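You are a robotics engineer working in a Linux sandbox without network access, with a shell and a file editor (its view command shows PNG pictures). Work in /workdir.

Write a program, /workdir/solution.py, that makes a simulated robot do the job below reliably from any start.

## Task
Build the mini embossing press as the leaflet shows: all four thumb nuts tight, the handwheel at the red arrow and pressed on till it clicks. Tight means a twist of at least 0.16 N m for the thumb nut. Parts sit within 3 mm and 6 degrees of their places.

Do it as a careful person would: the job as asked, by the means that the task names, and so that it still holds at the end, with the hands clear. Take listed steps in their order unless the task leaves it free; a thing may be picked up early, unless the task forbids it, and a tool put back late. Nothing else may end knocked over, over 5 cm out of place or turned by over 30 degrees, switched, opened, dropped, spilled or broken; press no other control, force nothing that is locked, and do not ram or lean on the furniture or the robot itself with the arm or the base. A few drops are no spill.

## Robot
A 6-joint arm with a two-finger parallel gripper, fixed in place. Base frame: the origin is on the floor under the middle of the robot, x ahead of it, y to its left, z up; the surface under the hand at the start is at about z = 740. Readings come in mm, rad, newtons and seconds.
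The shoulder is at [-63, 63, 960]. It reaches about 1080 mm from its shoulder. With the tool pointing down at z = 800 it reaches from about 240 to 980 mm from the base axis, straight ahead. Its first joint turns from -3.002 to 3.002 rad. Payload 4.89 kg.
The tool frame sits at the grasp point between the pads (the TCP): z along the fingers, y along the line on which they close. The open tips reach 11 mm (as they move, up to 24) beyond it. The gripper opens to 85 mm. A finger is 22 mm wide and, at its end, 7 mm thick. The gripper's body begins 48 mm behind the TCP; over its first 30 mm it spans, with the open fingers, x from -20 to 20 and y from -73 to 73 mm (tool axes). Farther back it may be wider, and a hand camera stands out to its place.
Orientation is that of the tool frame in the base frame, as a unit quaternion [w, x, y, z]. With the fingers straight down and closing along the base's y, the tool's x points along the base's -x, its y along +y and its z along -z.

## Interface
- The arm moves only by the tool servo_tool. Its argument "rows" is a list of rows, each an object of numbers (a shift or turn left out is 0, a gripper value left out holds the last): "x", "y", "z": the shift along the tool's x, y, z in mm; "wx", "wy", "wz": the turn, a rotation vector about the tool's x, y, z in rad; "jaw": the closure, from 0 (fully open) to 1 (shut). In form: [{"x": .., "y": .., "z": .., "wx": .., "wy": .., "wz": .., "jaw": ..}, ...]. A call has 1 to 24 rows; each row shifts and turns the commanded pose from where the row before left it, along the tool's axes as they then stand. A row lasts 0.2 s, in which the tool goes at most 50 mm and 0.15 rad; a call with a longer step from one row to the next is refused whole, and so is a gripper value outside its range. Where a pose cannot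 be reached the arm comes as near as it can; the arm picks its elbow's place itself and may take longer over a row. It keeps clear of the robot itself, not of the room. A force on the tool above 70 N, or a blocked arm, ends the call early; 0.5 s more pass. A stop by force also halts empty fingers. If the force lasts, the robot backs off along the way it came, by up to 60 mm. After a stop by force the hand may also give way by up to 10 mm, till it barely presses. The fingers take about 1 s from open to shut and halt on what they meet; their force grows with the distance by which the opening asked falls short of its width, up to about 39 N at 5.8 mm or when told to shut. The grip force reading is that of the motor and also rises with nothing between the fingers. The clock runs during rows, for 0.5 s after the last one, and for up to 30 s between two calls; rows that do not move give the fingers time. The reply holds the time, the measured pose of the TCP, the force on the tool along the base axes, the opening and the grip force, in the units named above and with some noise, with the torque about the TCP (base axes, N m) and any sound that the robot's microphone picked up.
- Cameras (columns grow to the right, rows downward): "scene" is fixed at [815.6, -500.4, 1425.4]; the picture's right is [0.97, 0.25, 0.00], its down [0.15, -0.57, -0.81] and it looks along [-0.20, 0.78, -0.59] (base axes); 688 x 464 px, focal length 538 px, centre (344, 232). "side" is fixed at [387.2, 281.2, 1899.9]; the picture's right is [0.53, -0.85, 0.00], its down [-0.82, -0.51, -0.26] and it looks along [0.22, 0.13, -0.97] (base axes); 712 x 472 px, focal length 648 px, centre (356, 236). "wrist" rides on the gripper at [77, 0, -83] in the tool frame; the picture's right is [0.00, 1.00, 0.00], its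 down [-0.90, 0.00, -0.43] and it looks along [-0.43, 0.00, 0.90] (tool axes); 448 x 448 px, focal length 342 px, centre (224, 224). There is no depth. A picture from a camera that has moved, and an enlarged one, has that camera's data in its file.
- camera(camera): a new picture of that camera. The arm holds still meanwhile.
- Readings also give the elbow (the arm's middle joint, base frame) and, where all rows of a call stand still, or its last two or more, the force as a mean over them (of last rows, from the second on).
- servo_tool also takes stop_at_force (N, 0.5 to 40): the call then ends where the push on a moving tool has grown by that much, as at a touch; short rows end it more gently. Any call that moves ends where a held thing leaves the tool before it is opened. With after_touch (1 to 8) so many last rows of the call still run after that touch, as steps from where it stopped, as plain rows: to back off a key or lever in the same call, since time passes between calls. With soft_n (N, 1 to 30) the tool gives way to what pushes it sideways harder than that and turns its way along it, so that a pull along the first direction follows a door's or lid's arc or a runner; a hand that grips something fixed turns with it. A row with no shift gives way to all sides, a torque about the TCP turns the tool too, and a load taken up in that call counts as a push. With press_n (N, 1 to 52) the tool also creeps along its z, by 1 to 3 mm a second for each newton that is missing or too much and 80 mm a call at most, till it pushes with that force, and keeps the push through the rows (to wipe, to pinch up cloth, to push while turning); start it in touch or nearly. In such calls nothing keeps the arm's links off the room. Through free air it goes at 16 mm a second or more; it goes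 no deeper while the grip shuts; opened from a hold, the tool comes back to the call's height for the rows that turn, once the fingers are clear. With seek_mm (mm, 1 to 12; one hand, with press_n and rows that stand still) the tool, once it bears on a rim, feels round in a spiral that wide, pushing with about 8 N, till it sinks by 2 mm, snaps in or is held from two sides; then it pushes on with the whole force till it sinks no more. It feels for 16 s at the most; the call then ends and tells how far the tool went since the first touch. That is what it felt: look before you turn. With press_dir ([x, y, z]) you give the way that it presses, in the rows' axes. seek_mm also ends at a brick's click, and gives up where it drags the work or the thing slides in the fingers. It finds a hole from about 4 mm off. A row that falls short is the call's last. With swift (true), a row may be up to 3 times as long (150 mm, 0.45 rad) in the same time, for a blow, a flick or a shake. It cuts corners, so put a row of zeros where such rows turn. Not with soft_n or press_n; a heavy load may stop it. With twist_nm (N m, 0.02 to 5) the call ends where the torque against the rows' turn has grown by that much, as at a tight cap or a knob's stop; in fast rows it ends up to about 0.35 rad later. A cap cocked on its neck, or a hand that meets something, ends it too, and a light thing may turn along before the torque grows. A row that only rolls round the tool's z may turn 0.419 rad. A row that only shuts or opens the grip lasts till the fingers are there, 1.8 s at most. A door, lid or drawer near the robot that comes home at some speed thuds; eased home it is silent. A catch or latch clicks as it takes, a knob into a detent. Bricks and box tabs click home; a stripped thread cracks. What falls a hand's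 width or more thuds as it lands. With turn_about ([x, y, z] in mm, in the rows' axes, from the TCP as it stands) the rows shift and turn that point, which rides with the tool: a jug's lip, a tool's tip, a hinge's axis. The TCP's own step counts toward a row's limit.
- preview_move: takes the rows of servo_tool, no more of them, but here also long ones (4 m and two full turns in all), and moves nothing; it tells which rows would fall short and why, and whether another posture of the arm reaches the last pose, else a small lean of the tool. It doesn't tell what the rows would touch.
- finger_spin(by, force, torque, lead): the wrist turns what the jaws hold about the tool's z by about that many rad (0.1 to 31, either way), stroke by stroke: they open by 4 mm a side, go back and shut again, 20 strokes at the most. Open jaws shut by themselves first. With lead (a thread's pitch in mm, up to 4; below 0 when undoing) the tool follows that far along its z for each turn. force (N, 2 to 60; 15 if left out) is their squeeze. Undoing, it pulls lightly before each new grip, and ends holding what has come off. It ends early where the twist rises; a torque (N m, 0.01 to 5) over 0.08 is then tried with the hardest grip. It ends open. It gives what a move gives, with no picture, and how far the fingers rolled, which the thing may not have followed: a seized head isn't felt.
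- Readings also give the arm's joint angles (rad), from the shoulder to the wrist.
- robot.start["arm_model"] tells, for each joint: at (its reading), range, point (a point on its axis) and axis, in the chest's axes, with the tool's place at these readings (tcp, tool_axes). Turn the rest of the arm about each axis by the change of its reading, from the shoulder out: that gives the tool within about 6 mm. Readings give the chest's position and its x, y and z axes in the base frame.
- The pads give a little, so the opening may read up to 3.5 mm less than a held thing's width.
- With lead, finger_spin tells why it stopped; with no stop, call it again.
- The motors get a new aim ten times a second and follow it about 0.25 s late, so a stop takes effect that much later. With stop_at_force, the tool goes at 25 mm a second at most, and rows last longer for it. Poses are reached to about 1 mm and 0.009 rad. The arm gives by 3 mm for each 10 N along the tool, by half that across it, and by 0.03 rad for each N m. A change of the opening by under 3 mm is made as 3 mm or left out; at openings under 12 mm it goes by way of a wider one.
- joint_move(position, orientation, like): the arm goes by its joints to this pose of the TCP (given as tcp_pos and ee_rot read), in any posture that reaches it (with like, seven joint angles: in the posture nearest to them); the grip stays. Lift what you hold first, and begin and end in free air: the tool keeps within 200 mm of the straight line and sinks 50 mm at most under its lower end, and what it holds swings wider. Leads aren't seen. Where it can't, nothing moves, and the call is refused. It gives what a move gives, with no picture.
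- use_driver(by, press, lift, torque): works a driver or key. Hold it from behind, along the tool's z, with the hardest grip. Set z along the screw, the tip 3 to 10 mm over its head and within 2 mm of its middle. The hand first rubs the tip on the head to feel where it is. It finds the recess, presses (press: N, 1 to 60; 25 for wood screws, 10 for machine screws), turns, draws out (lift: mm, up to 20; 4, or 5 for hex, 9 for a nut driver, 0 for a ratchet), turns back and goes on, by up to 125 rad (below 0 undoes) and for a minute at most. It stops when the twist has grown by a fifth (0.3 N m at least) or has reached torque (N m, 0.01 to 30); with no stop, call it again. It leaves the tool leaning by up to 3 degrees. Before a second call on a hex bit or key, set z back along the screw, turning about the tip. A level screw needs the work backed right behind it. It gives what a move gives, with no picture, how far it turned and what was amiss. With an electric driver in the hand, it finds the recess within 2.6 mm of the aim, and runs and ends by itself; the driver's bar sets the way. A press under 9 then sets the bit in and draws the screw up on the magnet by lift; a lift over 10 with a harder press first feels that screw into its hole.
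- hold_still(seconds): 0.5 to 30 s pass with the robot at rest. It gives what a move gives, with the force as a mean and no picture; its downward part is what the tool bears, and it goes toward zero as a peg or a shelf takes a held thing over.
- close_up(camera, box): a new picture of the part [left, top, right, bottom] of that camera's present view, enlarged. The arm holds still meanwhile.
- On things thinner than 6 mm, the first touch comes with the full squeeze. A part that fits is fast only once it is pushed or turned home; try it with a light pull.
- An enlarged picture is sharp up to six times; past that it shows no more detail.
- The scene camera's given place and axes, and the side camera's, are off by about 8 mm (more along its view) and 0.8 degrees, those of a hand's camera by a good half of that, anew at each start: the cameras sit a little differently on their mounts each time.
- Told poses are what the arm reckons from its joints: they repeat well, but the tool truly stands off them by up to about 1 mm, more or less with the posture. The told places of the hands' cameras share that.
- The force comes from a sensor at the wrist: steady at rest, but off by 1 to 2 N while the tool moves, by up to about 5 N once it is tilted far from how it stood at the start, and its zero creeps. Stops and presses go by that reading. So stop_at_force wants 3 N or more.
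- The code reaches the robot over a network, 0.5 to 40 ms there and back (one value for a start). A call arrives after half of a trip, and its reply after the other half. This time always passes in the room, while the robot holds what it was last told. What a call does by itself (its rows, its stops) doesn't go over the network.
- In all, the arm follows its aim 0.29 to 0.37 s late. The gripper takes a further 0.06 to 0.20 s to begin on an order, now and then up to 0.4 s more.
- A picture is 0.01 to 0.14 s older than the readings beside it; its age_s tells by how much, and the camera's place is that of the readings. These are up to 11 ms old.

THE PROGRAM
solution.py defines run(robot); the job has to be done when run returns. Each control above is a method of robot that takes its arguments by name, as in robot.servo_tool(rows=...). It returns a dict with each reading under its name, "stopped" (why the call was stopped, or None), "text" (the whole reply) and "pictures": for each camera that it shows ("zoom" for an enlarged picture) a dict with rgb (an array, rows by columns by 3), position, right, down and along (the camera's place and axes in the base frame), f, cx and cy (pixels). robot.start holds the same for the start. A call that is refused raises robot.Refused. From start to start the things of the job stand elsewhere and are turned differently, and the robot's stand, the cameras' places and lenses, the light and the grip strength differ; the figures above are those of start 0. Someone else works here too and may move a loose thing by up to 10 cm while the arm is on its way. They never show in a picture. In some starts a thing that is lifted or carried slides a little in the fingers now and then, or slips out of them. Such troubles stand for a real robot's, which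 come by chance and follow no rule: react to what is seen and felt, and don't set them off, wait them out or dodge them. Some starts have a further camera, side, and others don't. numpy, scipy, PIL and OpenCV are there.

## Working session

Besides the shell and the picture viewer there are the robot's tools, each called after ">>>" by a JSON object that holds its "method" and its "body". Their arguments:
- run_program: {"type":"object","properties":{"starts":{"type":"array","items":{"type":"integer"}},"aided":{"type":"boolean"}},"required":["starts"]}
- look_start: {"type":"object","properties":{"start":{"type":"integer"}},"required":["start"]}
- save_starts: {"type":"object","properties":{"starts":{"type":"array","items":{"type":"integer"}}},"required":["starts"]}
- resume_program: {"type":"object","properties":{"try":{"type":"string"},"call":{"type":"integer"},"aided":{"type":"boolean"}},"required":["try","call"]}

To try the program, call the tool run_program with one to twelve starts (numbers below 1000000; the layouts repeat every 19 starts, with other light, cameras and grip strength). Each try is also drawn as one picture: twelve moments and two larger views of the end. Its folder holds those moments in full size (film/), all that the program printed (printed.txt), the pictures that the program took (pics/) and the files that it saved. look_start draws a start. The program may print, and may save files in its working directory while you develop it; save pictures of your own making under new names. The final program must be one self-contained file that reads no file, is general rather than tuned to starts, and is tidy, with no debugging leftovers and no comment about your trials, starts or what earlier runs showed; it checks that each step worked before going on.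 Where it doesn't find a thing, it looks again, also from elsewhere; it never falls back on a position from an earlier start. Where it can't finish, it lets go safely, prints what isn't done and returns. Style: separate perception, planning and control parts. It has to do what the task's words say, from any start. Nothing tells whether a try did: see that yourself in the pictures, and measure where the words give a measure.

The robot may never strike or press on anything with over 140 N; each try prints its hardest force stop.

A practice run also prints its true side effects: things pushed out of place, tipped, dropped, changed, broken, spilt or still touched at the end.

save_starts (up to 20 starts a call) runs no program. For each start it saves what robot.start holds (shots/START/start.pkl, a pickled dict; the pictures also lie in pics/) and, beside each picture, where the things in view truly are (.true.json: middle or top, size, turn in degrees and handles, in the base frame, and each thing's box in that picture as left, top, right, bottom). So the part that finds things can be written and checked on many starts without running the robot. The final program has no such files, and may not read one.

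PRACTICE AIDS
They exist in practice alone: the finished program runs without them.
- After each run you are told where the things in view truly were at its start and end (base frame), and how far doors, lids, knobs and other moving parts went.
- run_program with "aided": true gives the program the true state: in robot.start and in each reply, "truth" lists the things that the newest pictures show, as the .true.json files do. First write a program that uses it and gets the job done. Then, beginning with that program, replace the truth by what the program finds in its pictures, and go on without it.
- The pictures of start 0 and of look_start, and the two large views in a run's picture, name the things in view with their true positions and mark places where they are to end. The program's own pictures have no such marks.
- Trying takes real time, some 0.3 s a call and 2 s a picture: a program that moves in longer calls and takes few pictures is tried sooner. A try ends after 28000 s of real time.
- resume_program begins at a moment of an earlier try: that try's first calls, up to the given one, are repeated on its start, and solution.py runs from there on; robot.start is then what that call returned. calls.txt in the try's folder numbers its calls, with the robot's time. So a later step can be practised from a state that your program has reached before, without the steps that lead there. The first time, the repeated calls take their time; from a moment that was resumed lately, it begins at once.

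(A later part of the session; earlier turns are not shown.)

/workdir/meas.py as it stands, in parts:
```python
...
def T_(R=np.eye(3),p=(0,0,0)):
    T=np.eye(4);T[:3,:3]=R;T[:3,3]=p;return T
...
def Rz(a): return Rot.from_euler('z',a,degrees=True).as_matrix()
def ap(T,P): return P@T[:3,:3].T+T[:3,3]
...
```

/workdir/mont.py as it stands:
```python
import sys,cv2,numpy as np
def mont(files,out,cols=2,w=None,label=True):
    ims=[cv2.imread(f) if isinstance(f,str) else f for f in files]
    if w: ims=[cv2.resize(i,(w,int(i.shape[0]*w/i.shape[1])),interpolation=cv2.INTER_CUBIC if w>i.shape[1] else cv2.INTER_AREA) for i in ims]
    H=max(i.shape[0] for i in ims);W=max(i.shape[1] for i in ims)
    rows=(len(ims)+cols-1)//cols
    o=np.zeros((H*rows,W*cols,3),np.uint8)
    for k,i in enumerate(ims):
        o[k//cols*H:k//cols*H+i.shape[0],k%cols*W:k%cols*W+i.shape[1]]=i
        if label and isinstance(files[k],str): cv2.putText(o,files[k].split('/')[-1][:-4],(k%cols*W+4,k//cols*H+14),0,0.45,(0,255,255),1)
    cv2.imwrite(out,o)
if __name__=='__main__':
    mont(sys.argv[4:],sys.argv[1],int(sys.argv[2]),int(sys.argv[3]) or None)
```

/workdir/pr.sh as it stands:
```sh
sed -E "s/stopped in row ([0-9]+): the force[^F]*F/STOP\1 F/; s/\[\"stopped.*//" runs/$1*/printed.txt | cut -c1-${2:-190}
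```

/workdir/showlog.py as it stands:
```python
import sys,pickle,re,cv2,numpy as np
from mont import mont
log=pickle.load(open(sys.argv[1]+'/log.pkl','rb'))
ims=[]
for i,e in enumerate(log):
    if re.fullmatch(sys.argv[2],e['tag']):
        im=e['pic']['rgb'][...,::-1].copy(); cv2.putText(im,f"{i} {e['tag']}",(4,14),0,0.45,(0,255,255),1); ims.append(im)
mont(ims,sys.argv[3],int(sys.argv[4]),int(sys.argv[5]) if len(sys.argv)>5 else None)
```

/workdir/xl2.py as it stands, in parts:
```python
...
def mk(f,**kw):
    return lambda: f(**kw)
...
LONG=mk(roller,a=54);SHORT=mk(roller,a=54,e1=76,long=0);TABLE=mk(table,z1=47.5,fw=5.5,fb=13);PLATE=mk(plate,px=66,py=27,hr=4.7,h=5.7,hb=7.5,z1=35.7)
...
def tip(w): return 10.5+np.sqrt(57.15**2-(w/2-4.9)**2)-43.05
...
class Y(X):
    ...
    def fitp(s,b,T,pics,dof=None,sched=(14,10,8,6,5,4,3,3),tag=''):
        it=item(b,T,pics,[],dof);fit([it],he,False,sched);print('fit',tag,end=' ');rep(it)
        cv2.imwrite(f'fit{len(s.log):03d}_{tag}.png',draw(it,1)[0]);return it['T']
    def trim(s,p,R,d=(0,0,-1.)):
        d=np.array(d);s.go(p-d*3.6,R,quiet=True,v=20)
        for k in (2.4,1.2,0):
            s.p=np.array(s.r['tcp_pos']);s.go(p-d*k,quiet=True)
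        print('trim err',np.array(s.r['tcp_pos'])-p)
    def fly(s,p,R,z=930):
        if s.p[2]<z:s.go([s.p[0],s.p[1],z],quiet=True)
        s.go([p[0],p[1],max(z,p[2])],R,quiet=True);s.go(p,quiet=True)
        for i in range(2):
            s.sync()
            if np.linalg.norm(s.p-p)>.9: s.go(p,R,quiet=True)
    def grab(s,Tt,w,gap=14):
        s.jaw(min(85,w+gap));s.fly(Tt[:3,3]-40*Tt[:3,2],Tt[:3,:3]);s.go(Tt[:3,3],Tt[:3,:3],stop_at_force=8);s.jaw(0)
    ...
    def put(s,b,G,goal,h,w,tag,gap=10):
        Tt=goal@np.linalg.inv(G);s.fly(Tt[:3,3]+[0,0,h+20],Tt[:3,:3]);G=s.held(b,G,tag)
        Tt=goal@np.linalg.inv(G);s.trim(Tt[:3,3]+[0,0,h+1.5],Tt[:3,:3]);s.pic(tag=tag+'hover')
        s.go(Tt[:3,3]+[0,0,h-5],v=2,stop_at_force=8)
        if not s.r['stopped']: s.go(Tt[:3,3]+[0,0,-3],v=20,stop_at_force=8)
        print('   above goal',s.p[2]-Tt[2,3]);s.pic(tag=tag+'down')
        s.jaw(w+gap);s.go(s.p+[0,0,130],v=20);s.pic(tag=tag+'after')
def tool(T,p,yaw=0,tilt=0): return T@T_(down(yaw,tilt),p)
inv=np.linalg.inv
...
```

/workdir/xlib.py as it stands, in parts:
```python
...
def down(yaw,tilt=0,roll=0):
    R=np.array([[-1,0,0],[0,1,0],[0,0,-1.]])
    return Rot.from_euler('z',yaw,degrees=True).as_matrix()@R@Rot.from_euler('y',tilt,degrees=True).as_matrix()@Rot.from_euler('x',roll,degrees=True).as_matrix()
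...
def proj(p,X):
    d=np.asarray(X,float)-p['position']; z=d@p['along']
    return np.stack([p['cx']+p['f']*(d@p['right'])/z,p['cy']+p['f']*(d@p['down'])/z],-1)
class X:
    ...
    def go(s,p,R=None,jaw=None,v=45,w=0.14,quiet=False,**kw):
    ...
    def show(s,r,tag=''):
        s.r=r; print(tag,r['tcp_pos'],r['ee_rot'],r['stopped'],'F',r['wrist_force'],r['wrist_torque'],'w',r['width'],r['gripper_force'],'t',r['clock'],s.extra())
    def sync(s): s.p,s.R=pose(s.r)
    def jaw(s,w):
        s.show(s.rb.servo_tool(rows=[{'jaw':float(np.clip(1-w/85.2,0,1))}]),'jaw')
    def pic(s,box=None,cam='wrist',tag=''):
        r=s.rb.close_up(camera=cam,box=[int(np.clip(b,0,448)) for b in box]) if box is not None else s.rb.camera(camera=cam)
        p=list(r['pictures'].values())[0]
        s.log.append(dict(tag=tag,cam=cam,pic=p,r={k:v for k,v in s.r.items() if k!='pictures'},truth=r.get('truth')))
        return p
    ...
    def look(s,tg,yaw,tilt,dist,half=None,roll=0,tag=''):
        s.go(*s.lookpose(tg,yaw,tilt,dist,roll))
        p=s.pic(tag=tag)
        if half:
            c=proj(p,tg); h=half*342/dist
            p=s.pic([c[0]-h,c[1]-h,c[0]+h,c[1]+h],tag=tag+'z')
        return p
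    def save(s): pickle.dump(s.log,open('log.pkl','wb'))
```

View /workdir/v/a.png

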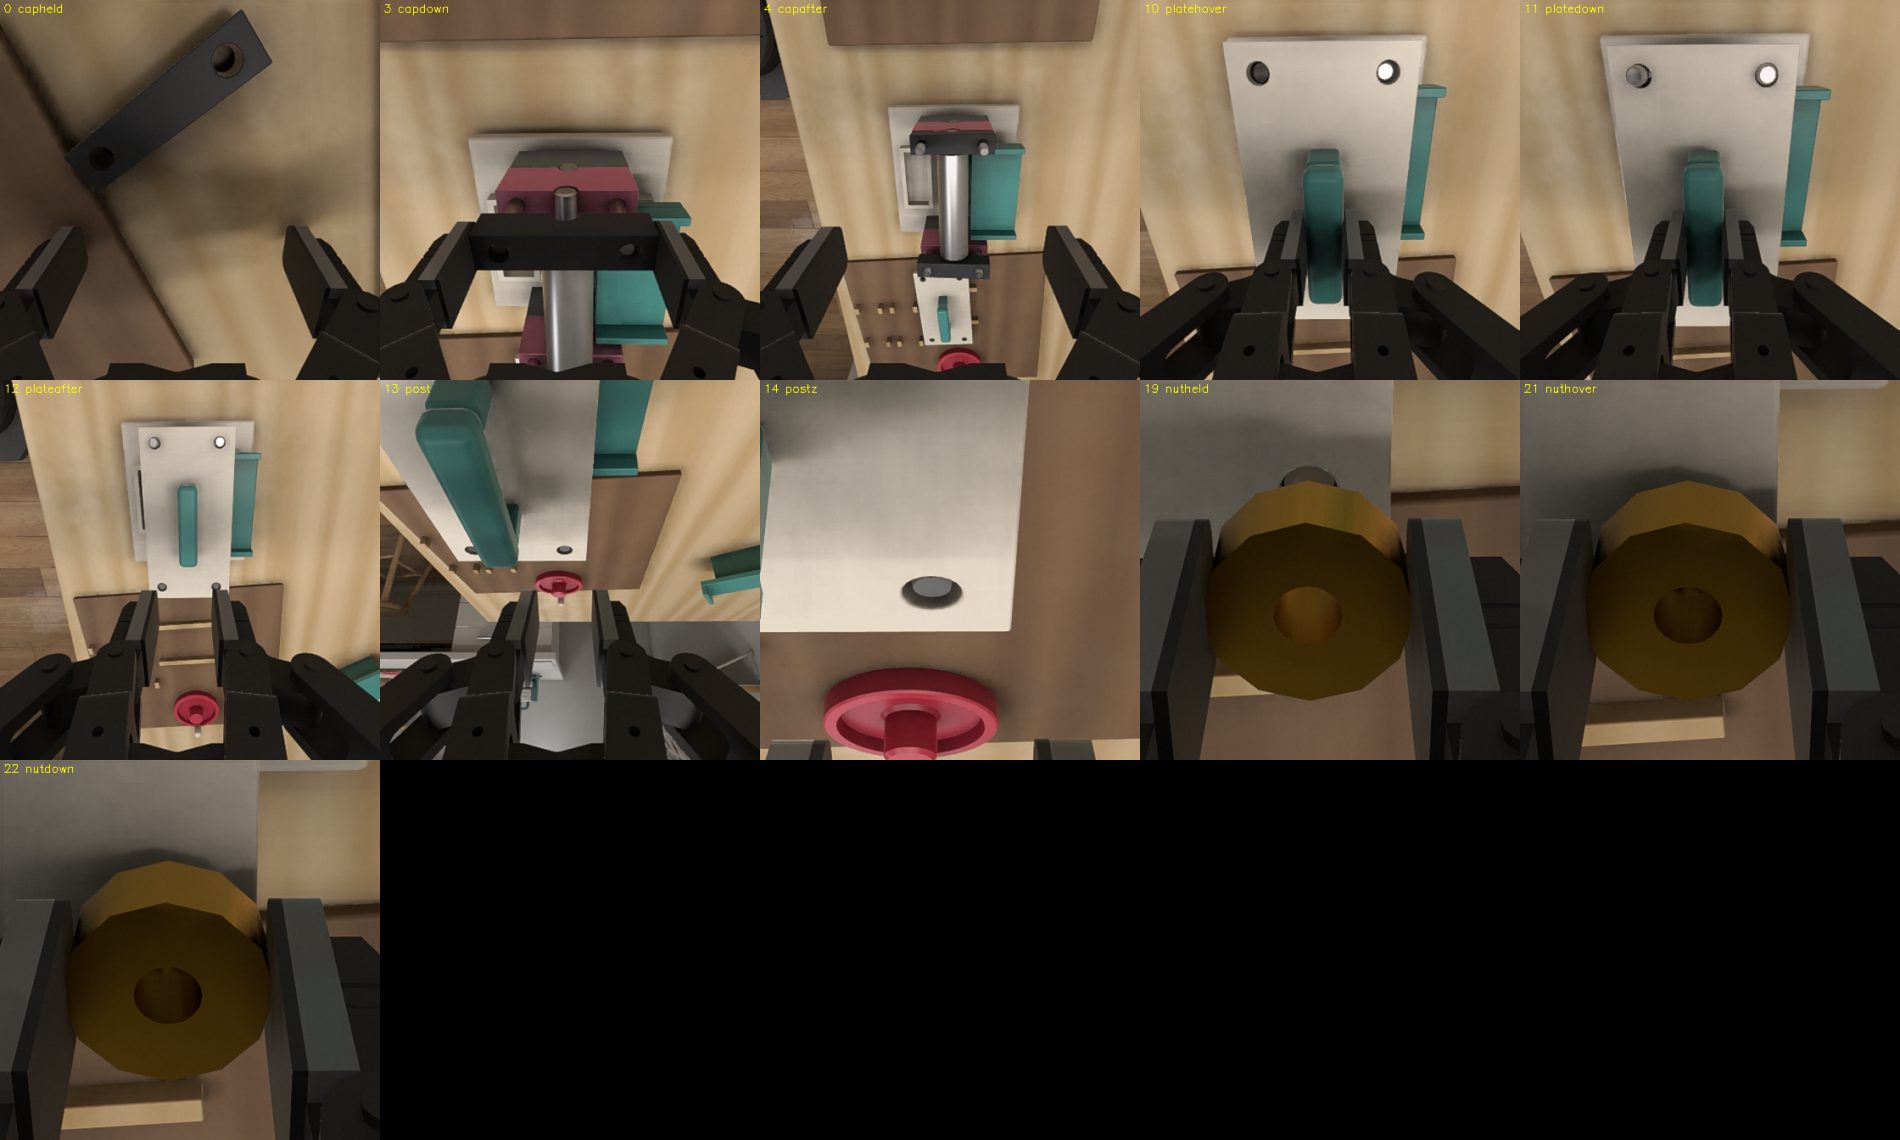

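```bash
cd /workdir
grep -n "42[5-9]\.[0-9] s" runs/012_start0/calls.txt; cat > solution.py <<'E'
import sys; sys.path.insert(0,'/workdir')
from xl2 import *
def tr(robot,name,near):
    ts=[t for c in ('side','scene','wrist') for t in robot.camera(camera=c)['truth'] if name in t['name']]
    t=min(ts,key=lambda t:np.linalg.norm(np.array(t['centre'][:2])-near[:2]));print('truth',t['name'],t['centre'],t['yaw'],t['tilt'],t['size']);return t
def run(robot):
    x=Y(robot); x.show(robot.hold_still(seconds=.5)); x.sync()
    B=np.load('/workdir/B.npy')
    tr(robot,'idle',np.array([645,337]));tr(robot,'long',np.array([645,337]));tr(robot,'base',np.array([645,337]))
    x.look(ap(B,np.array([[60,0,90]]))[0],45,-30,200,40,tag='gap');x.look(ap(B,np.array([[-60,0,90]]))[0],45,-30,200,40,tag='gap')
    Tt=tool(B,(0,0,84+tip(30)-4),0);x.grab(Tt,30,8);x.go(x.p-B[:3,0]*2.2);x.jaw(38);x.go(x.p+[0,0,100]);tr(robot,'cap',np.array([692,290]));tr(robot,'idle',np.array([645,337]))
    t=tr(robot,'plate',np.array([798,170]))
    T=T_(Rz(-41.45),(794.49,165.27,758))
    Tt=tool(T,(0,0,20+tip(15)),0);x.grab(Tt,15);x.go(x.p+[0,0,60]);x.show(robot.hold_still(seconds=.5))
    x.put(PLATE,inv(Tt)@T,B@T_(p=(0,0,102)),19,15,'plate');tr(robot,'plate',np.array([798,170]))
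    x.look(ap(B,np.array([[66,27,110]]))[0],-45,-40,170,30,tag='post')
    T=T_(Rz(-135),(419.4,617.2,757))
    Tt=tool(T,(0,0,-4+tip(27)),180);x.grab(Tt,27);x.go(x.p+[0,0,60]);x.show(robot.hold_still(seconds=.5))
    G=inv(Tt)@T
    goal=B@T_(Rz(180),(66,27,121+9));Tt=goal@inv(G);x.fly(Tt[:3,3]+[0,0,20],Tt[:3,:3])
    x.trim(Tt[:3,3]+[0,0,2],Tt[:3,:3]);x.pic([160,200,290,330],tag='nuthover');print('tip contact z',Tt[2,3])
    x.go(x.p-[0,0,14],v=1.2,stop_at_force=5);x.pic([160,200,290,330],tag='nutdown');tr(robot,'nut',np.array([711,310]))
    x.save()
E
```

```text
373:373 425.2 s servo_tool
374:374 425.2 s camera
375:375 426.3 s servo_tool
376:376 428.4 s servo_tool
377:377 428.4 s camera
378:378 428.4 s camera
379:379 428.4 s camera
380:380 428.5 s camera
```

>>> {"method": "resume_program", "body": {"try": "012_start0", "call": 377, "aided": true}}

```text
start 0: the program ran to its end; ended at 502 s after 88 calls; force stops 0; side effects: ep nut2 is still touched; picture: runs/013_start0/film.png
truly, at the start (base frame, mm): press base middle [682.0, 397.0, 801.0], turned 69.0 degrees; foot bearing middle [486.0, 443.0, 765.0], turned -64.0 degrees; foot bearing middle [570.0, 516.0, 765.0], turned -45.0 degrees; double bearing middle [325.0, 420.0, 749.0], turned -135.0 degrees; double bearing middle [528.0, 559.0, 765.0], turned -45.0 degrees; bearing cap middle [463.0, 535.0, 757.0], turned -135.0 degrees; bearing cap middle [598.0, 632.0, 753.0], turned -65.0 degrees; long drive roller middle [753.0, 36.0, 763.0], turned 49.0 degrees; short idle roller middle [779.0, 89.0, 763.0], turned 49.0 degrees; feed table middle [833.0, 290.0, 779.0], turned -170.0 degrees; feed table middle [1047.0, 320.0, 771.0], turned -102.0 degrees; handle plate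 middle [798.0, 170.0, 776.0], turned -41.0 degrees; thumb nut middle [353.0, 528.0, 755.0], turned -153.0 degrees; thumb nut middle [373.0, 571.0, 755.0], turned -135.0 degrees; thumb nut middle [419.0, 617.0, 755.0], turned -135.0 degrees; thumb nut middle [482.0, 673.0, 755.0], turned 48.0 degrees
truly, at the end (base frame, mm): press base middle [645.0, 336.0, 801.0], turned -45.0 degrees; foot bearing middle [599.0, 384.0, 773.0], turned -45.0 degrees; foot bearing middle [692.0, 290.0, 773.0], turned -45.0 degrees; double bearing middle [599.0, 384.0, 807.0], turned -45.0 degrees; double bearing middle [692.0, 291.0, 807.0], turned -45.0 degrees; bearing cap middle [692.0, 290.0, 833.0], turned 135.0 degrees; bearing cap middle [599.0, 384.0, 833.0], turned -45.0 degrees; long drive roller middle [657.0, 326.0, 789.0], turned -135.0 degrees; feed table middle [677.0, 369.0, 787.0], turned 135.0 degrees; feed table middle [1047.0, 320.0, 771.0], turned -102.0 degrees; handle plate middle [645.0, 337.0, 860.0], turned -45.0 degrees; thumb nut middle [353.0, 528.0, 755.0], turned -152.0 degrees; thumb nut middle [373.0, 571.0, 755.0], turned -135.0 degrees; thumb nut middle [710.0, 311.0, 869.0], turned 135.0 degrees; thumb nut middle [482.0, 673.0, 755.0], turned 48.0 degrees; handwheel middle [913.0, 79.0, 765.0], turned -41.0 degrees
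45, 0.09, 0.7]']
go [794.4 165.1 862.9] err [-0.8  0.   0.7] [0. 0. 0.] None F [-0.2, 0.1, -1.0] [-0.02, 0.02, -0.04] w 16.0 t 458.2 []
 [793.6, 165.1, 863.4] [-0.003, 0.352, 0.936, -0.001] None F [-0.2, 0.2, -1.1] [-0.03, 0.01, -0.03] w 16.0 38.4 t 459.3 ['mean force: [-0.23, 0.25, -1.1]']
fit plate {} [646.59 337.26 880.92] [-45.01  -0.86   0.28] rms [0.32]
  inhand change [-0.16  0.6  -0.16] [-0.18 -0.67 -0.02]
trim err [-0.3   0.22 -0.58]
go [645.3  336.58 900.38] err [-0.3   0.52 -0.08] [-0.17 -0.18  0.06] None F [0.3, 0.1, -0.4] [-0.01, 0.05, 0.0] w 16.0 t 470.1 []
go [645.3  336.58 883.38] err [ 0.2  -0.38  3.42] [-0.15 -0.06  0.  ] None F [-0.9, -0.2, 6.2] [-0.08, 0.02, 0.01] w 16.0 t 471.4 []
   above goal 0.4170783688539359
jaw [645.6, 336.3, 886.9] [-0.003, 0.383, 0.924, -0.001] None F [0.0, 0.1, 0.0] [-0.01, 0.0, 0.03] w 24.8 0.0 t 473.2 ['mean force: [-0.07, 0.14, 0.16]']
go [ 645.5  336.2 1016.8] err [ 0.2 -0.4 -3.4] [ 0.11 -0.04 -0.  ] None F [0.2, -0.1, -0.1] [0.03, 0.05, -0.02] w 24.8 t 475.3 []
truth handle plate [645.0, 337.0, 860.0] -45.0 0 [156.0, 80.0, 37.0]
go [686.59 334.   921.32] err [-0.49 -0.3   0.38] [ 0.32  0.37 -0.13] None F [0.8, -2.5, 0.7] [0.31, 0.19, 0.16] w 24.8 t 477.2 []
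jaw [686.1, 333.6, 921.7] [0.313, 0.361, 0.869, -0.131] None F [0.8, -2.7, 0.9] [0.34, 0.21, 0.18] w 40.8 0.1 t 478.5 ['mean force: [0.92, -2.51, 0.83]']
go [419.4  617.2  776.95] err [ 0.2   0.   -0.25] [ 0.3  -0.12  0.18] None F [0.4, 0.3, 0.0] [-0.06, 0.07, 0.03] w 40.8 t 487.4 []
jaw [419.6, 617.2, 776.7] [0.002, -0.382, 0.924, 0.002] None F [0.2, 0.2, 0.4] [-0.06, 0.05, 0.02] w 26.8 38.0 t 488.8 ['mean force: [0.11, 0.23, 0.39]']
go [419.6 617.2 836.7] err [ 0.   0.  -0.6] [ 0.    0.   -0.26] None F [0.0, -0.1, -1.0] [0.0, 0.01, -0.01] w 26.8 t 489.9 []
 [419.6, 617.3, 836.5] [0.002, -0.382, 0.924, 0.002] None F [-0.1, 0.1, -1.2] [-0.03, -0.01, -0.01] w 26.8 39.1 t 490.9 ['mean force: [-0.08, 0.02, -1.01]']
trim err [ 0.11 -0.2   0.05]
tip contact z 889.9492256651054
go [711.09 309.5  877.95] err [-0.19  0.3  11.85] [-0.18 -0.42  0.15] stopped in row 6: the force on the tool changed by as much as was asked; the commanded pose now lies on the row's line, as far along as the tool got F [0.4, 0.3, 0.6] [-0.04, 0.07, 0.0] w 26.8 t 502.4 ["stopped in row 6: the force on the tool changed by as much as was asked; the commanded pose now lies on the row's line, as far along as the tool got"]
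truth thumb nut [710.0, 311.0, 869.0] 135.0 1 [27.0, 27.0, 15.0]
```

```bash
cd /workdir; sh pr.sh 013 | grep -v '^go.*None' ; python3 showlog.py runs/013_start0 'gapz|plate(down|after)|post.*|nutd.*' v/a.png 4 448; tail -1 runs/013_start0/calls.txt
```

```text
 [597.3, 383.9, 1000.2] [-0.004, 0.385, 0.923, -0.01] None F [0.0, 0.0, -0.4] [0.0, 0.02, -0.04] w 85.2 0.0 t 429.4 ['mean force: [-0.01, -0.01, -0.4]']
truth short idle roller [646.0, 336.0, 832.0] -87.0 84 [30.0, 30.0, 152.0]
truth long drive roller [657.0, 326.0, 789.0] -135.0 90 [30.0, 30.0, 182.0]
truth press base [645.0, 336.0, 801.0] -45.0 0 [170.0, 150.0, 121.0]
jaw [571.6, 348.8, 925.5] [0.242, -0.367, 0.893, 0.098] None F [1.8, 0.0, -0.3] [-0.02, 0.26, 0.14] w 38.0 0.0 t 435.7 ['mean force: [1.77, 0.14, -0.31]']
jaw [645.0, 337.8, 843.7] [0.001, 0.383, 0.924, 0.001] None F [-1.7, -1.5, 0.3] [-0.05, 0.06, 0.01] w 29.6 38.6 t 444.4 ['mean force: [-1.25, -0.92, 0.28]']
jaw [644.2, 338.5, 843.4] [-0.002, 0.383, 0.924, 0.001] None F [-0.3, -0.4, 0.4] [0.04, -0.02, -0.02] w 38.8 0.0 t 446.8 ['mean force: [-0.33, -0.48, 0.2]']
truth bearing cap [692.0, 290.0, 833.0] 135.0 0 [18.0, 76.0, 18.0]
truth short idle roller [645.0, 337.0, 823.0] -135.0 90 [30.0, 30.0, 152.0]
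truth handle plate [794.0, 165.0, 776.0] -41.0 0 [156.0, 80.0, 37.0]
jaw [644.3, 338.7, 943.6] [-0.002, 0.383, 0.924, 0.001] None F [0.1, 0.1, -0.1] [-0.01, 0.01, 0.0] w 28.8 0.1 t 449.7 ['mean force: [0.12, 0.01, -0.25]']
jaw [794.3, 165.1, 803.0] [-0.003, 0.352, 0.936, -0.001] None F [0.4, 0.1, 0.8] [-0.04, 0.08, 0.02] w 16.0 38.9 t 457.2 ['mean force: [0.45, 0.09, 0.7]']
 [793.6, 165.1, 863.4] [-0.003, 0.352, 0.936, -0.001] None F [-0.2, 0.2, -1.1] [-0.03, 0.01, -0.03] w 16.0 38.4 t 459.3 ['mean force: [-0.23, 0.25, -1.1]']
fit plate {} [646.59 337.26 880.92] [-45.01  -0.86   0.28] rms [0.32]
  inhand change [-0.16  0.6  -0.16] [-0.18 -0.67 -0.02]
trim err [-0.3   0.22 -0.58]
   above goal 0.4170783688539359
jaw [645.6, 336.3, 886.9] [-0.003, 0.383, 0.924, -0.001] None F [0.0, 0.1, 0.0] [-0.01, 0.0, 0.03] w 24.8 0.0 t 473.2 ['mean force: [-0.07, 0.14, 0.16]']
truth handle plate [645.0, 337.0, 860.0] -45.0 0 [156.0, 80.0, 37.0]
jaw [686.1, 333.6, 921.7] [0.313, 0.361, 0.869, -0.131] None F [0.8, -2.7, 0.9] [0.34, 0.21, 0.18] w 40.8 0.1 t 478.5 ['mean force: [0.92, -2.51, 0.83]']
jaw [419.6, 617.2, 776.7] [0.002, -0.382, 0.924, 0.002] None F [0.2, 0.2, 0.4] [-0.06, 0.05, 0.02] w 26.8 38.0 t 488.8 ['mean force: [0.11, 0.23, 0.39]']
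 [419.6, 617.3, 836.5] [0.002, -0.382, 0.924, 0.002] None F [-0.1, 0.1, -1.2] [-0.03, -0.01, -0.01] w 26.8 39.1 t 490.9 ['mean force: [-0.08, 0.02, -1.01]']
trim err [ 0.11 -0.2   0.05]
tip contact z 889.9492256651054
go [711.09 309.5  877.95] err [-0.19  0.3  11.85] [-0.18 -0.42  0.15] STOP6 F [0.4, 0.3, 0.6] [-0.04, 0.07, 0.0] w 26.8 t 502.4 
truth thumb nut [710.0, 311.0, 869.0] 135.0 1 [27.0, 27.0, 15.0]
465 502.4 s camera
```

View /workdir/v/a.png

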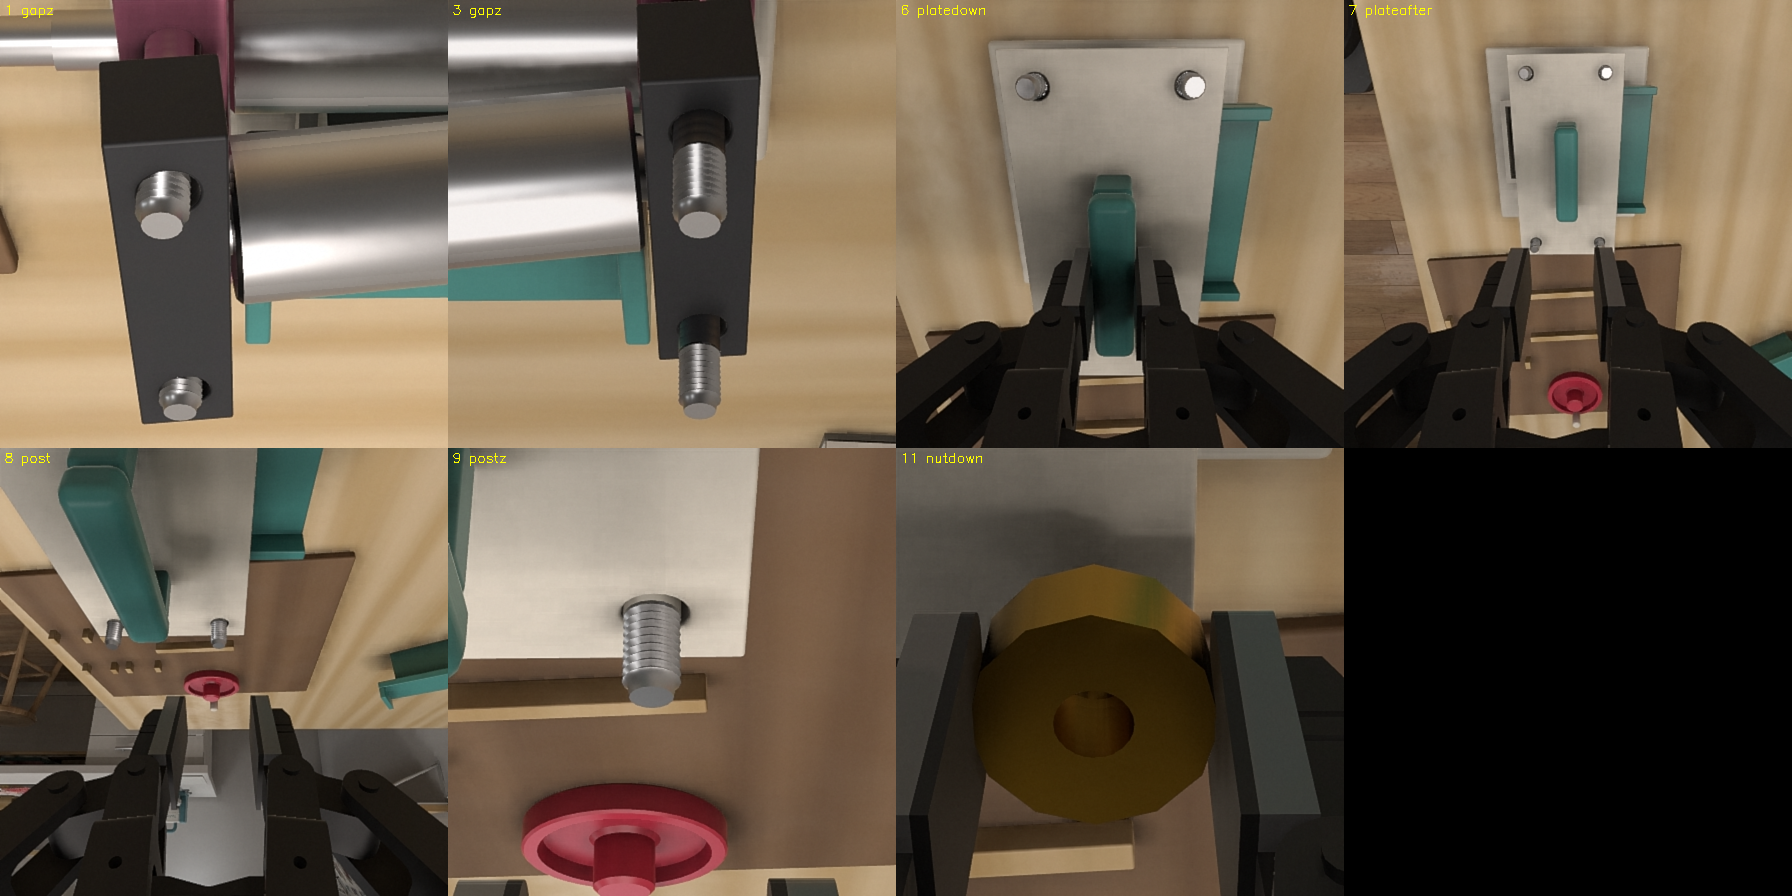

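```bash
cd /workdir; cat > solution.py <<'E'
import sys; sys.path.insert(0,'/workdir')
from xl2 import *
def tr(robot,name,near):
    ts=[t for c in ('side','scene','wrist') for t in robot.camera(camera=c)['truth'] if name in t['name']]
    t=min(ts,key=lambda t:np.linalg.norm(np.array(t['centre'][:2])-near[:2]));print('truth',t['name'],t['centre'],t['yaw'],t['tilt']);return t
def run(robot):
    x=Y(robot); x.show(robot.hold_still(seconds=.5)); x.sync()
    B=np.load('/workdir/B.npy');P=np.array([711,310])
    p0=x.p.copy()
    for d in ((1.2,-1.7),(1.2,-.5),(0,-1.7),(2.4,-1.7),(1.2,-2.9),(1.2,-1.7)):
        x.trim(p0+[d[0],d[1],2],x.R);x.go(x.p-[0,0,8],v=1.2,stop_at_force=4,quiet=True);print(d,x.p-p0,x.r['wrist_force']);tr(robot,'nut',P)
    x.pic([160,200,290,330],tag='nutdown')
    x.show(robot.servo_tool(rows=[{}]*6,press_n=4));tr(robot,'nut',P)
    for i in range(6):
        x.show(robot.finger_spin(by=15,force=15,torque=0.25,lead=1.25));tr(robot,'nut',P);x.pic(tag='spin')
    x.save()
E
```

```text
(no output)
```

>>> {"method": "resume_program", "body": {"try": "013_start0", "call": 465, "aided": true}}

```text
start 0: the program ran to its end; ended at 749 s after 84 calls; force stops 0; side effects: none; picture: runs/014_start0/film.png
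truly, at the start (base frame, mm): press base middle [682.0, 397.0, 801.0], turned 69.0 degrees; foot bearing middle [486.0, 443.0, 765.0], turned -64.0 degrees; foot bearing middle [570.0, 516.0, 765.0], turned -45.0 degrees; double bearing middle [325.0, 420.0, 749.0], turned -135.0 degrees; double bearing middle [528.0, 559.0, 765.0], turned -45.0 degrees; bearing cap middle [463.0, 535.0, 757.0], turned -135.0 degrees; bearing cap middle [598.0, 632.0, 753.0], turned -65.0 degrees; long drive roller middle [753.0, 36.0, 763.0], turned 49.0 degrees; short idle roller middle [779.0, 89.0, 763.0], turned 49.0 degrees; feed table middle [833.0, 290.0, 779.0], turned -170.0 degrees; feed table middle [1047.0, 320.0, 771.0], turned -102.0 degrees; handle plate middle [798.0, 170.0, 776.0], turned -41.0 degrees; thumb nut middle [353.0, 528.0, 755.0], turned -153.0 degrees; thumb nut middle [373.0, 571.0, 755.0], turned -135.0 degrees; thumb nut middle [419.0, 617.0, 755.0], turned -135.0 degrees; thumb nut middle [482.0, 673.0, 755.0], turned 48.0 degrees
truly, at the end (base frame, mm): press base middle [645.0, 336.0, 801.0], turned -45.0 degrees; foot bearing middle [599.0, 383.0, 773.0], turned -45.0 degrees; foot bearing middle [692.0, 290.0, 773.0], turned -45.0 degrees; double bearing middle [599.0, 384.0, 807.0], turned -45.0 degrees; double bearing middle [692.0, 290.0, 807.0], turned -45.0 degrees; bearing cap middle [692.0, 290.0, 833.0], turned 135.0 degrees; bearing cap middle [599.0, 384.0, 833.0], turned -45.0 degrees; long drive roller middle [657.0, 326.0, 789.0], turned -135.0 degrees; feed table middle [677.0, 369.0, 787.0], turned 135.0 degrees; feed table middle [1047.0, 320.0, 771.0], turned -102.0 degrees; handle plate middle [645.0, 337.0, 860.0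], turned -45.0 degrees; thumb nut middle [353.0, 528.0, 755.0], turned -152.0 degrees; thumb nut middle [373.0, 571.0, 755.0], turned -135.0 degrees; thumb nut middle [711.0, 309.0, 856.0], turned 135.0 degrees; thumb nut middle [482.0, 673.0, 755.0], turned 48.0 degrees; handwheel middle [913.0, 79.0, 765.0], turned -41.0 degrees
.2  0.2]
(0, -1.7) [ 0.3 -2.1 -5.6] [2.0, -1.0, -0.2]
truth thumb nut [711.0, 309.0, 863.0] 135.0 0
trim err [ 0.6  0.5 -0.3]
(2.4, -1.7) [ 2.9 -0.9 -0.1] [0.0, 0.0, 0.6]
truth thumb nut [713.0, 310.0, 869.0] 135.0 0
trim err [0.  0.1 0. ]
(1.2, -2.9) [ 1.  -2.7 -0.9] [-0.1, 0.1, -0.5]
truth thumb nut [711.0, 308.0, 868.0] 135.0 1
trim err [-0.7  0.1  0.3]
(1.2, -1.7) [ 0.5 -2.1 -5.4] [-1.2, -1.6, -0.4]
truth thumb nut [711.0, 309.0, 863.0] 135.0 0
 [711.4, 307.6, 884.6] [0.004, 0.382, 0.924, 0.0] None F [-1.4, -0.9, 4.0] [-0.08, 0.03, 0.0] w 26.8 38.4 t 538.0 ['mean force: [-1.33, -1.08, 3.64]']
truth thumb nut [711.0, 309.0, 863.0] 135.0 0
 [710.6, 308.8, 883.3] [0.002, 0.037, 0.999, -0.01] None F [-0.7, 0.1, 0.5] [-0.02, -0.09, 0.03] w 40.8 0.0 t 602.2 ['mean force: [-0.63, 0.19, 0.48]', 'fingers rolled: 14.992', 'strokes: 7']
truth thumb nut [711.0, 309.0, 861.0] -4.0 0
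 [710.7, 309.0, 880.4] [0.002, -0.315, 0.949, -0.015] None F [0.5, -0.6, 0.1] [0.08, 0.06, -0.01] w 40.8 0.0 t 669.1 ['mean force: [0.45, -0.58, 0.12]', 'fingers rolled: 14.992', 'strokes: 7']
truth thumb nut [711.0, 309.0, 858.0] -141.0 0
 [710.3, 309.0, 878.8] [0.009, 0.194, 0.981, -0.015] the twist at the wrist rose to the torque asked for F [0.1, 0.3, 0.1] [-0.04, 0.04, 0.01] w 40.0 0.1 t 710.0 ['mean force: [-0.05, 0.24, 0.04]', 'fingers rolled: 8.011', 'strokes: 5', 'stopped: the twist at the wrist rose to the torque asked for']
truth thumb nut [711.0, 309.0, 856.0] 135.0 0
 [710.2, 309.0, 878.9] [0.009, 0.198, 0.98, -0.012] the twist at the wrist rose to the torque asked for F [0.4, 0.0, 0.5] [-0.01, 0.1, 0.0] w 38.0 0.1 t 723.1 ['mean force: [0.37, 0.0, 0.47]', 'fingers rolled: 0.0', 'strokes: 2', 'stopped: the twist at the wrist rose to the torque asked for']
truth thumb nut [711.0, 309.0, 856.0] 135.0 0
 [710.2, 308.9, 879.0] [0.01, 0.199, 0.98, -0.009] the twist at the wrist rose to the torque asked for F [0.1, -0.2, 0.5] [0.02, 0.03, 0.03] w 38.0 0.0 t 736.1 ['mean force: [0.05, -0.08, 0.44]', 'fingers rolled: 0.0', 'strokes: 2', 'stopped: the twist at the wrist rose to the torque asked for']
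truth thumb nut [711.0, 309.0, 856.0] 135.0 0
 [710.1, 308.8, 879.1] [0.011, 0.199, 0.98, -0.008] the twist at the wrist rose to the torque asked for F [0.0, -0.2, 0.1] [0.04, 0.02, 0.0] w 38.0 0.0 t 749.1 ['mean force: [0.05, -0.33, 0.12]', 'fingers rolled: 0.0', 'strokes: 2', 'stopped: the twist at the wrist rose to the torque asked for']
truth thumb nut [711.0, 309.0, 856.0] 135.0 0
```

```bash
cd /workdir; sh pr.sh 014 500 | grep -v '^go.*None' ; python3 showlog.py runs/014_start0 '.*' v/a.png 4 448; tail -1 runs/014_start0/calls.txt
```

```text
 [710.9, 309.7, 890.0] [0.004, 0.382, 0.924, 0.0] None F [0.6, 0.3, 0.2] [-0.05, 0.1, 0.0] w 26.8 38.8 t 503.5 ['mean force: [0.39, 0.17, 0.28]']
trim err [0.  0.2 0. ]
(1.2, -1.7) [ 0.9 -1.5 -1.4] [-0.3, -0.2, -0.4]
truth thumb nut [711.0, 309.0, 868.0] 135.0 0
trim err [-0.4 -0.1 -0.5]
(1.2, -0.5) [ 0.7 -0.3 -0.1] [0.4, 0.0, 0.6]
truth thumb nut [711.0, 310.0, 869.0] 135.0 0
trim err [-0.3 -0.2  0.2]
(0, -1.7) [ 0.3 -2.1 -5.6] [2.0, -1.0, -0.2]
truth thumb nut [711.0, 309.0, 863.0] 135.0 0
trim err [ 0.6  0.5 -0.3]
(2.4, -1.7) [ 2.9 -0.9 -0.1] [0.0, 0.0, 0.6]
truth thumb nut [713.0, 310.0, 869.0] 135.0 0
trim err [0.  0.1 0. ]
(1.2, -2.9) [ 1.  -2.7 -0.9] [-0.1, 0.1, -0.5]
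truth thumb nut [711.0, 308.0, 868.0] 135.0 1
trim err [-0.7  0.1  0.3]
(1.2, -1.7) [ 0.5 -2.1 -5.4] [-1.2, -1.6, -0.4]
truth thumb nut [711.0, 309.0, 863.0] 135.0 0
 [711.4, 307.6, 884.6] [0.004, 0.382, 0.924, 0.0] None F [-1.4, -0.9, 4.0] [-0.08, 0.03, 0.0] w 26.8 38.4 t 538.0 ['mean force: [-1.33, -1.08, 3.64]']
truth thumb nut [711.0, 309.0, 863.0] 135.0 0
 [710.6, 308.8, 883.3] [0.002, 0.037, 0.999, -0.01] None F [-0.7, 0.1, 0.5] [-0.02, -0.09, 0.03] w 40.8 0.0 t 602.2 ['mean force: [-0.63, 0.19, 0.48]', 'fingers rolled: 14.992', 'strokes: 7']
truth thumb nut [711.0, 309.0, 861.0] -4.0 0
 [710.7, 309.0, 880.4] [0.002, -0.315, 0.949, -0.015] None F [0.5, -0.6, 0.1] [0.08, 0.06, -0.01] w 40.8 0.0 t 669.1 ['mean force: [0.45, -0.58, 0.12]', 'fingers rolled: 14.992', 'strokes: 7']
truth thumb nut [711.0, 309.0, 858.0] -141.0 0
 [710.3, 309.0, 878.8] [0.009, 0.194, 0.981, -0.015] the twist at the wrist rose to the torque asked for F [0.1, 0.3, 0.1] [-0.04, 0.04, 0.01] w 40.0 0.1 t 710.0 ['mean force: [-0.05, 0.24, 0.04]', 'fingers rolled: 8.011', 'strokes: 5', 'stopped: the twist at the wrist rose to the torque asked for']
truth thumb nut [711.0, 309.0, 856.0] 135.0 0
 [710.2, 309.0, 878.9] [0.009, 0.198, 0.98, -0.012] the twist at the wrist rose to the torque asked for F [0.4, 0.0, 0.5] [-0.01, 0.1, 0.0] w 38.0 0.1 t 723.1 ['mean force: [0.37, 0.0, 0.47]', 'fingers rolled: 0.0', 'strokes: 2', 'stopped: the twist at the wrist rose to the torque asked for']
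truth thumb nut [711.0, 309.0, 856.0] 135.0 0
 [710.2, 308.9, 879.0] [0.01, 0.199, 0.98, -0.009] the twist at the wrist rose to the torque asked for F [0.1, -0.2, 0.5] [0.02, 0.03, 0.03] w 38.0 0.0 t 736.1 ['mean force: [0.05, -0.08, 0.44]', 'fingers rolled: 0.0', 'strokes: 2', 'stopped: the twist at the wrist rose to the torque asked for']
truth thumb nut [711.0, 309.0, 856.0] 135.0 0
 [710.1, 308.8, 879.1] [0.011, 0.199, 0.98, -0.008] the twist at the wrist rose to the torque asked for F [0.0, -0.2, 0.1] [0.04, 0.02, 0.0] w 38.0 0.0 t 749.1 ['mean force: [0.05, -0.33, 0.12]', 'fingers rolled: 0.0', 'strokes: 2', 'stopped: the twist at the wrist rose to the torque asked for']
truth thumb nut [711.0, 309.0, 856.0] 135.0 0
549 749.1 s camera
```

```bash
cd /workdir
cat > solution.py <<'E'
import sys; sys.path.insert(0,'/workdir')
from xl2 import *
def tr(robot,name,near):
    ts=[t for c in ('side','scene','wrist') for t in robot.camera(camera=c)['truth'] if name in t['name']]
    if not ts: return
    t=min(ts,key=lambda t:np.linalg.norm(np.array(t['centre'][:2])-near[:2]));print('truth',t['name'],t['centre'],t['yaw'],t['tilt'],t['size']);return t
WH=mk(wheel,R=40,h=12,ri=34,ro=40.4,hr=12,hh=26,ht=12,px=33,pr=6,ph=33,pt=5.5,d=4)
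def RY(a): return Rot.from_euler('y',a,degrees=True).as_matrix()
def run(robot):
    x=Y(robot); x.show(robot.hold_still(seconds=.5)); x.sync()
    B=np.load('/workdir/B.npy');P=np.array([711,310])
    x.go(x.p+[0,0,80],down(-45))
    T=T_(Rz(-41.5),(913.6,79,748))
    T=x.fitp(WH,T,[x.look(T[:3,3],a,-15,220,55) for a in (-45,10)],[1,1,0,0,0,1],tag='wheel')
    R=down(0,-30);Tt=T@T_(R,np.array([4,0,12.])-24*R[:,2]);x.grab(Tt,24,10);x.go(x.p+[0,0,80],v=20);x.show(robot.hold_still(seconds=.5))
    G=inv(Tt)@T
    L=T_(Rz(-45),(645.5,336.5,789.3))
    goal=L@T_(RY(90),(106+40,0,0));Tt=goal@inv(G)
    x.go(Tt[:3,3]+[0,0,120],Tt[:3,:3]);x.pic(tag='w');x.pic(cam='scene',tag='w');x.go(Tt[:3,3],v=20)
    p=x.pic(tag='w')
    for c in ('scene','side'):
        q=x.pic(cam=c);u=proj(q,goal[:3,3]);x.pic([u[0]-60,u[1]-40,u[0]+60,u[1]+40],cam=c,tag='w')
    Tt,p=x.T();W=x.fitp(WH,Tt@G,[p],tag='wh');L2=x.fitp(LONG,L,[p],[1,1,0,0,0,0],tag='long')
    print(inv(L)@W);tr(robot,'wheel',P);tr(robot,'long',P)
    x.save()
E
sed -i 's/box=\[int(np.clip(b,0,448)) for b in box\]/box=[int(np.clip(b,0,448 if cam=="wrist" else 680)) for b in box]/' xlib.py
```

```text
(no output)
```

>>> {"method": "resume_program", "body": {"try": "014_start0", "call": 549, "aided": true}}

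```text
start 0: the program ran to its end; ended at 774 s after 33 calls; force stops 0; side effects: ep wheel is still touched; picture: runs/015_start0/film.png
truly, at the start (base frame, mm): press base middle [682.0, 397.0, 801.0], turned 69.0 degrees; foot bearing middle [486.0, 443.0, 765.0], turned -64.0 degrees; foot bearing middle [570.0, 516.0, 765.0], turned -45.0 degrees; double bearing middle [325.0, 420.0, 749.0], turned -135.0 degrees; double bearing middle [528.0, 559.0, 765.0], turned -45.0 degrees; bearing cap middle [463.0, 535.0, 757.0], turned -135.0 degrees; bearing cap middle [598.0, 632.0, 753.0], turned -65.0 degrees; long drive roller middle [753.0, 36.0, 763.0], turned 49.0 degrees; short idle roller middle [779.0, 89.0, 763.0], turned 49.0 degrees; feed table middle [833.0, 290.0, 779.0], turned -170.0 degrees; feed table middle [1047.0, 320.0, 771.0], turned -102.0 degrees; handle plate middle [798.0, 170.0, 776.0], turned -41.0 degrees; thumb nut middle [353.0, 528.0, 755.0], turned -153.0 degrees; thumb nut middle [373.0, 571.0, 755.0], turned -135.0 degrees; thumb nut middle [419.0, 617.0, 755.0], turned -135.0 degrees; thumb nut middle [482.0, 673.0, 755.0], turned 48.0 degrees
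truly, at the end (base frame, mm): press base middle [645.0, 336.0, 801.0], turned -45.0 degrees; foot bearing middle [599.0, 383.0, 773.0], turned -45.0 degrees; foot bearing middle [692.0, 290.0, 773.0], turned -45.0 degrees; double bearing middle [599.0, 384.0, 807.0], turned -45.0 degrees; double bearing middle [692.0, 290.0, 807.0], turned -45.0 degrees; bearing cap middle [692.0, 290.0, 833.0], turned 135.0 degrees; bearing cap middle [599.0, 384.0, 833.0], turned -45.0 degrees; long drive roller middle [657.0, 326.0, 789.0], turned -135.0 degrees; short idle roller middle [645.0, 337.0, 823.0], turned -135.0 degrees; feed table middle [677.0, 369.0, 787.0], turned 135.0 degrees; feed table middle [1047.0, 320.0, 771.0], turned -102.0 degrees; handle plate middle [645.0, 337.0, 860.0], turned -45.0 degrees; thumb nut middle [353.0, 528.0, 755.0], turned -152.0 degrees; thumb nut middle [373.0, 571.0, 755.0], turned -135.0 degrees; thumb nut middle [711.0, 309.0, 856.0], turned 135.0 degrees; thumb nut middle [482.0, 673.0, 755.0], turned 48.0 degrees
 [710.2, 308.8, 879.1] [0.011, 0.199, 0.98, -0.009] None F [-0.1, -0.4, 0.0] [0.06, 0.0, 0.0] w 38.0 0.0 t 750.2 ['mean force: [0.05, -0.32, 0.12]']
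go [710.2 308.8 959.1] err [ 0.1 -0.1 -0.1] [-0.17  0.19 -0.18] None F [0.2, -0.2, -0.2] [0.02, 0.05, -0.01] w 38.0 t 751.5 []
go [892.51 100.09 868.32] err [-0.11 -0.99 -0.62] [ 0.07  0.41 -0.2 ] None F [0.4, -0.6, 0.5] [0.07, 0.12, 0.02] w 38.0 t 753.5 []
go [884.22  73.82 868.32] err [ 0.08 -0.42 -0.12] [-0.19  0.22  0.05] None F [1.1, -0.2, -0.1] [0.0, 0.2, 0.04] w 38.0 t 755.7 []
fit wheel {} [913.17  78.64 748.  ] [-41.26  -0.     0.  ] rms [0.61, 0.41]
jaw [884.3, 73.5, 868.2] [0.128, -0.087, 0.988, 0.01] None F [1.1, -0.2, -0.1] [0.02, 0.21, 0.03] w 34.0 0.1 t 756.9 ['mean force: [1.1, -0.13, -0.15]']
go [907.16  83.92 780.78] err [ 0.14  0.18 -0.18] [ 0.13  0.06 -0.32] None F [0.9, -1.5, 0.5] [0.19, 0.21, 0.1] w 34.0 t 764.5 []
jaw [907.3, 84.2, 780.9] [0.243, 0.339, 0.904, -0.09] None F [1.1, -1.5, 0.9] [0.21, 0.19, 0.13] w 24.0 38.8 t 765.8 ['mean force: [0.78, -1.59, 0.63]']
go [907.3  84.1 860.6] err [ 0.2 -0.4  0.3] [-0.03 -0.05  0.53] None F [0.6, -1.3, -0.4] [0.14, 0.13, 0.04] w 24.0 t 767.3 []
 [907.5, 83.8, 861.0] [0.242, 0.339, 0.905, -0.09] None F [0.8, -1.3, -0.4] [0.13, 0.16, 0.04] w 24.0 38.4 t 768.3 ['mean force: [0.74, -1.36, -0.31]']
go [771.92 210.08 917.3 ] err [-0.52 -1.08  0.  ] [-0.1  -0.22  0.05] None F [0.0, 0.0, 1.8] [-0.16, -0.2, -0.04] w 24.0 t 771.7 []
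go [771.92 210.08 797.3 ] err [-0.52 -1.08 -0.3 ] [-0.1  -0.22  0.05] None F [0.0, 0.1, 1.8] [-0.19, -0.21, -0.03] w 24.0 t 773.6 []
fit wh {} [749.62 231.98 788.05] [123.23  89.54 168.12] rms [0.37]
fit long {} [648.32 335.66 789.3 ] [-45.  -0.  -0.] rms [0.36]
[[ -0.01  -0.     1.   147.52]
 [  0.     1.     0.    -0.28]
 [ -1.     0.    -0.01  -1.25]
 [  0.     0.     0.     1.  ]]
truth long drive roller [657.0, 326.0, 789.0] -135.0 90 [30.0, 30.0, 182.0]
```

```bash
cd /workdir; python3 showlog.py runs/015_start0 'w' v/a.png 3 600; tail -1 runs/015_start0/calls.txt
```

```text
582 773.9 s camera
```

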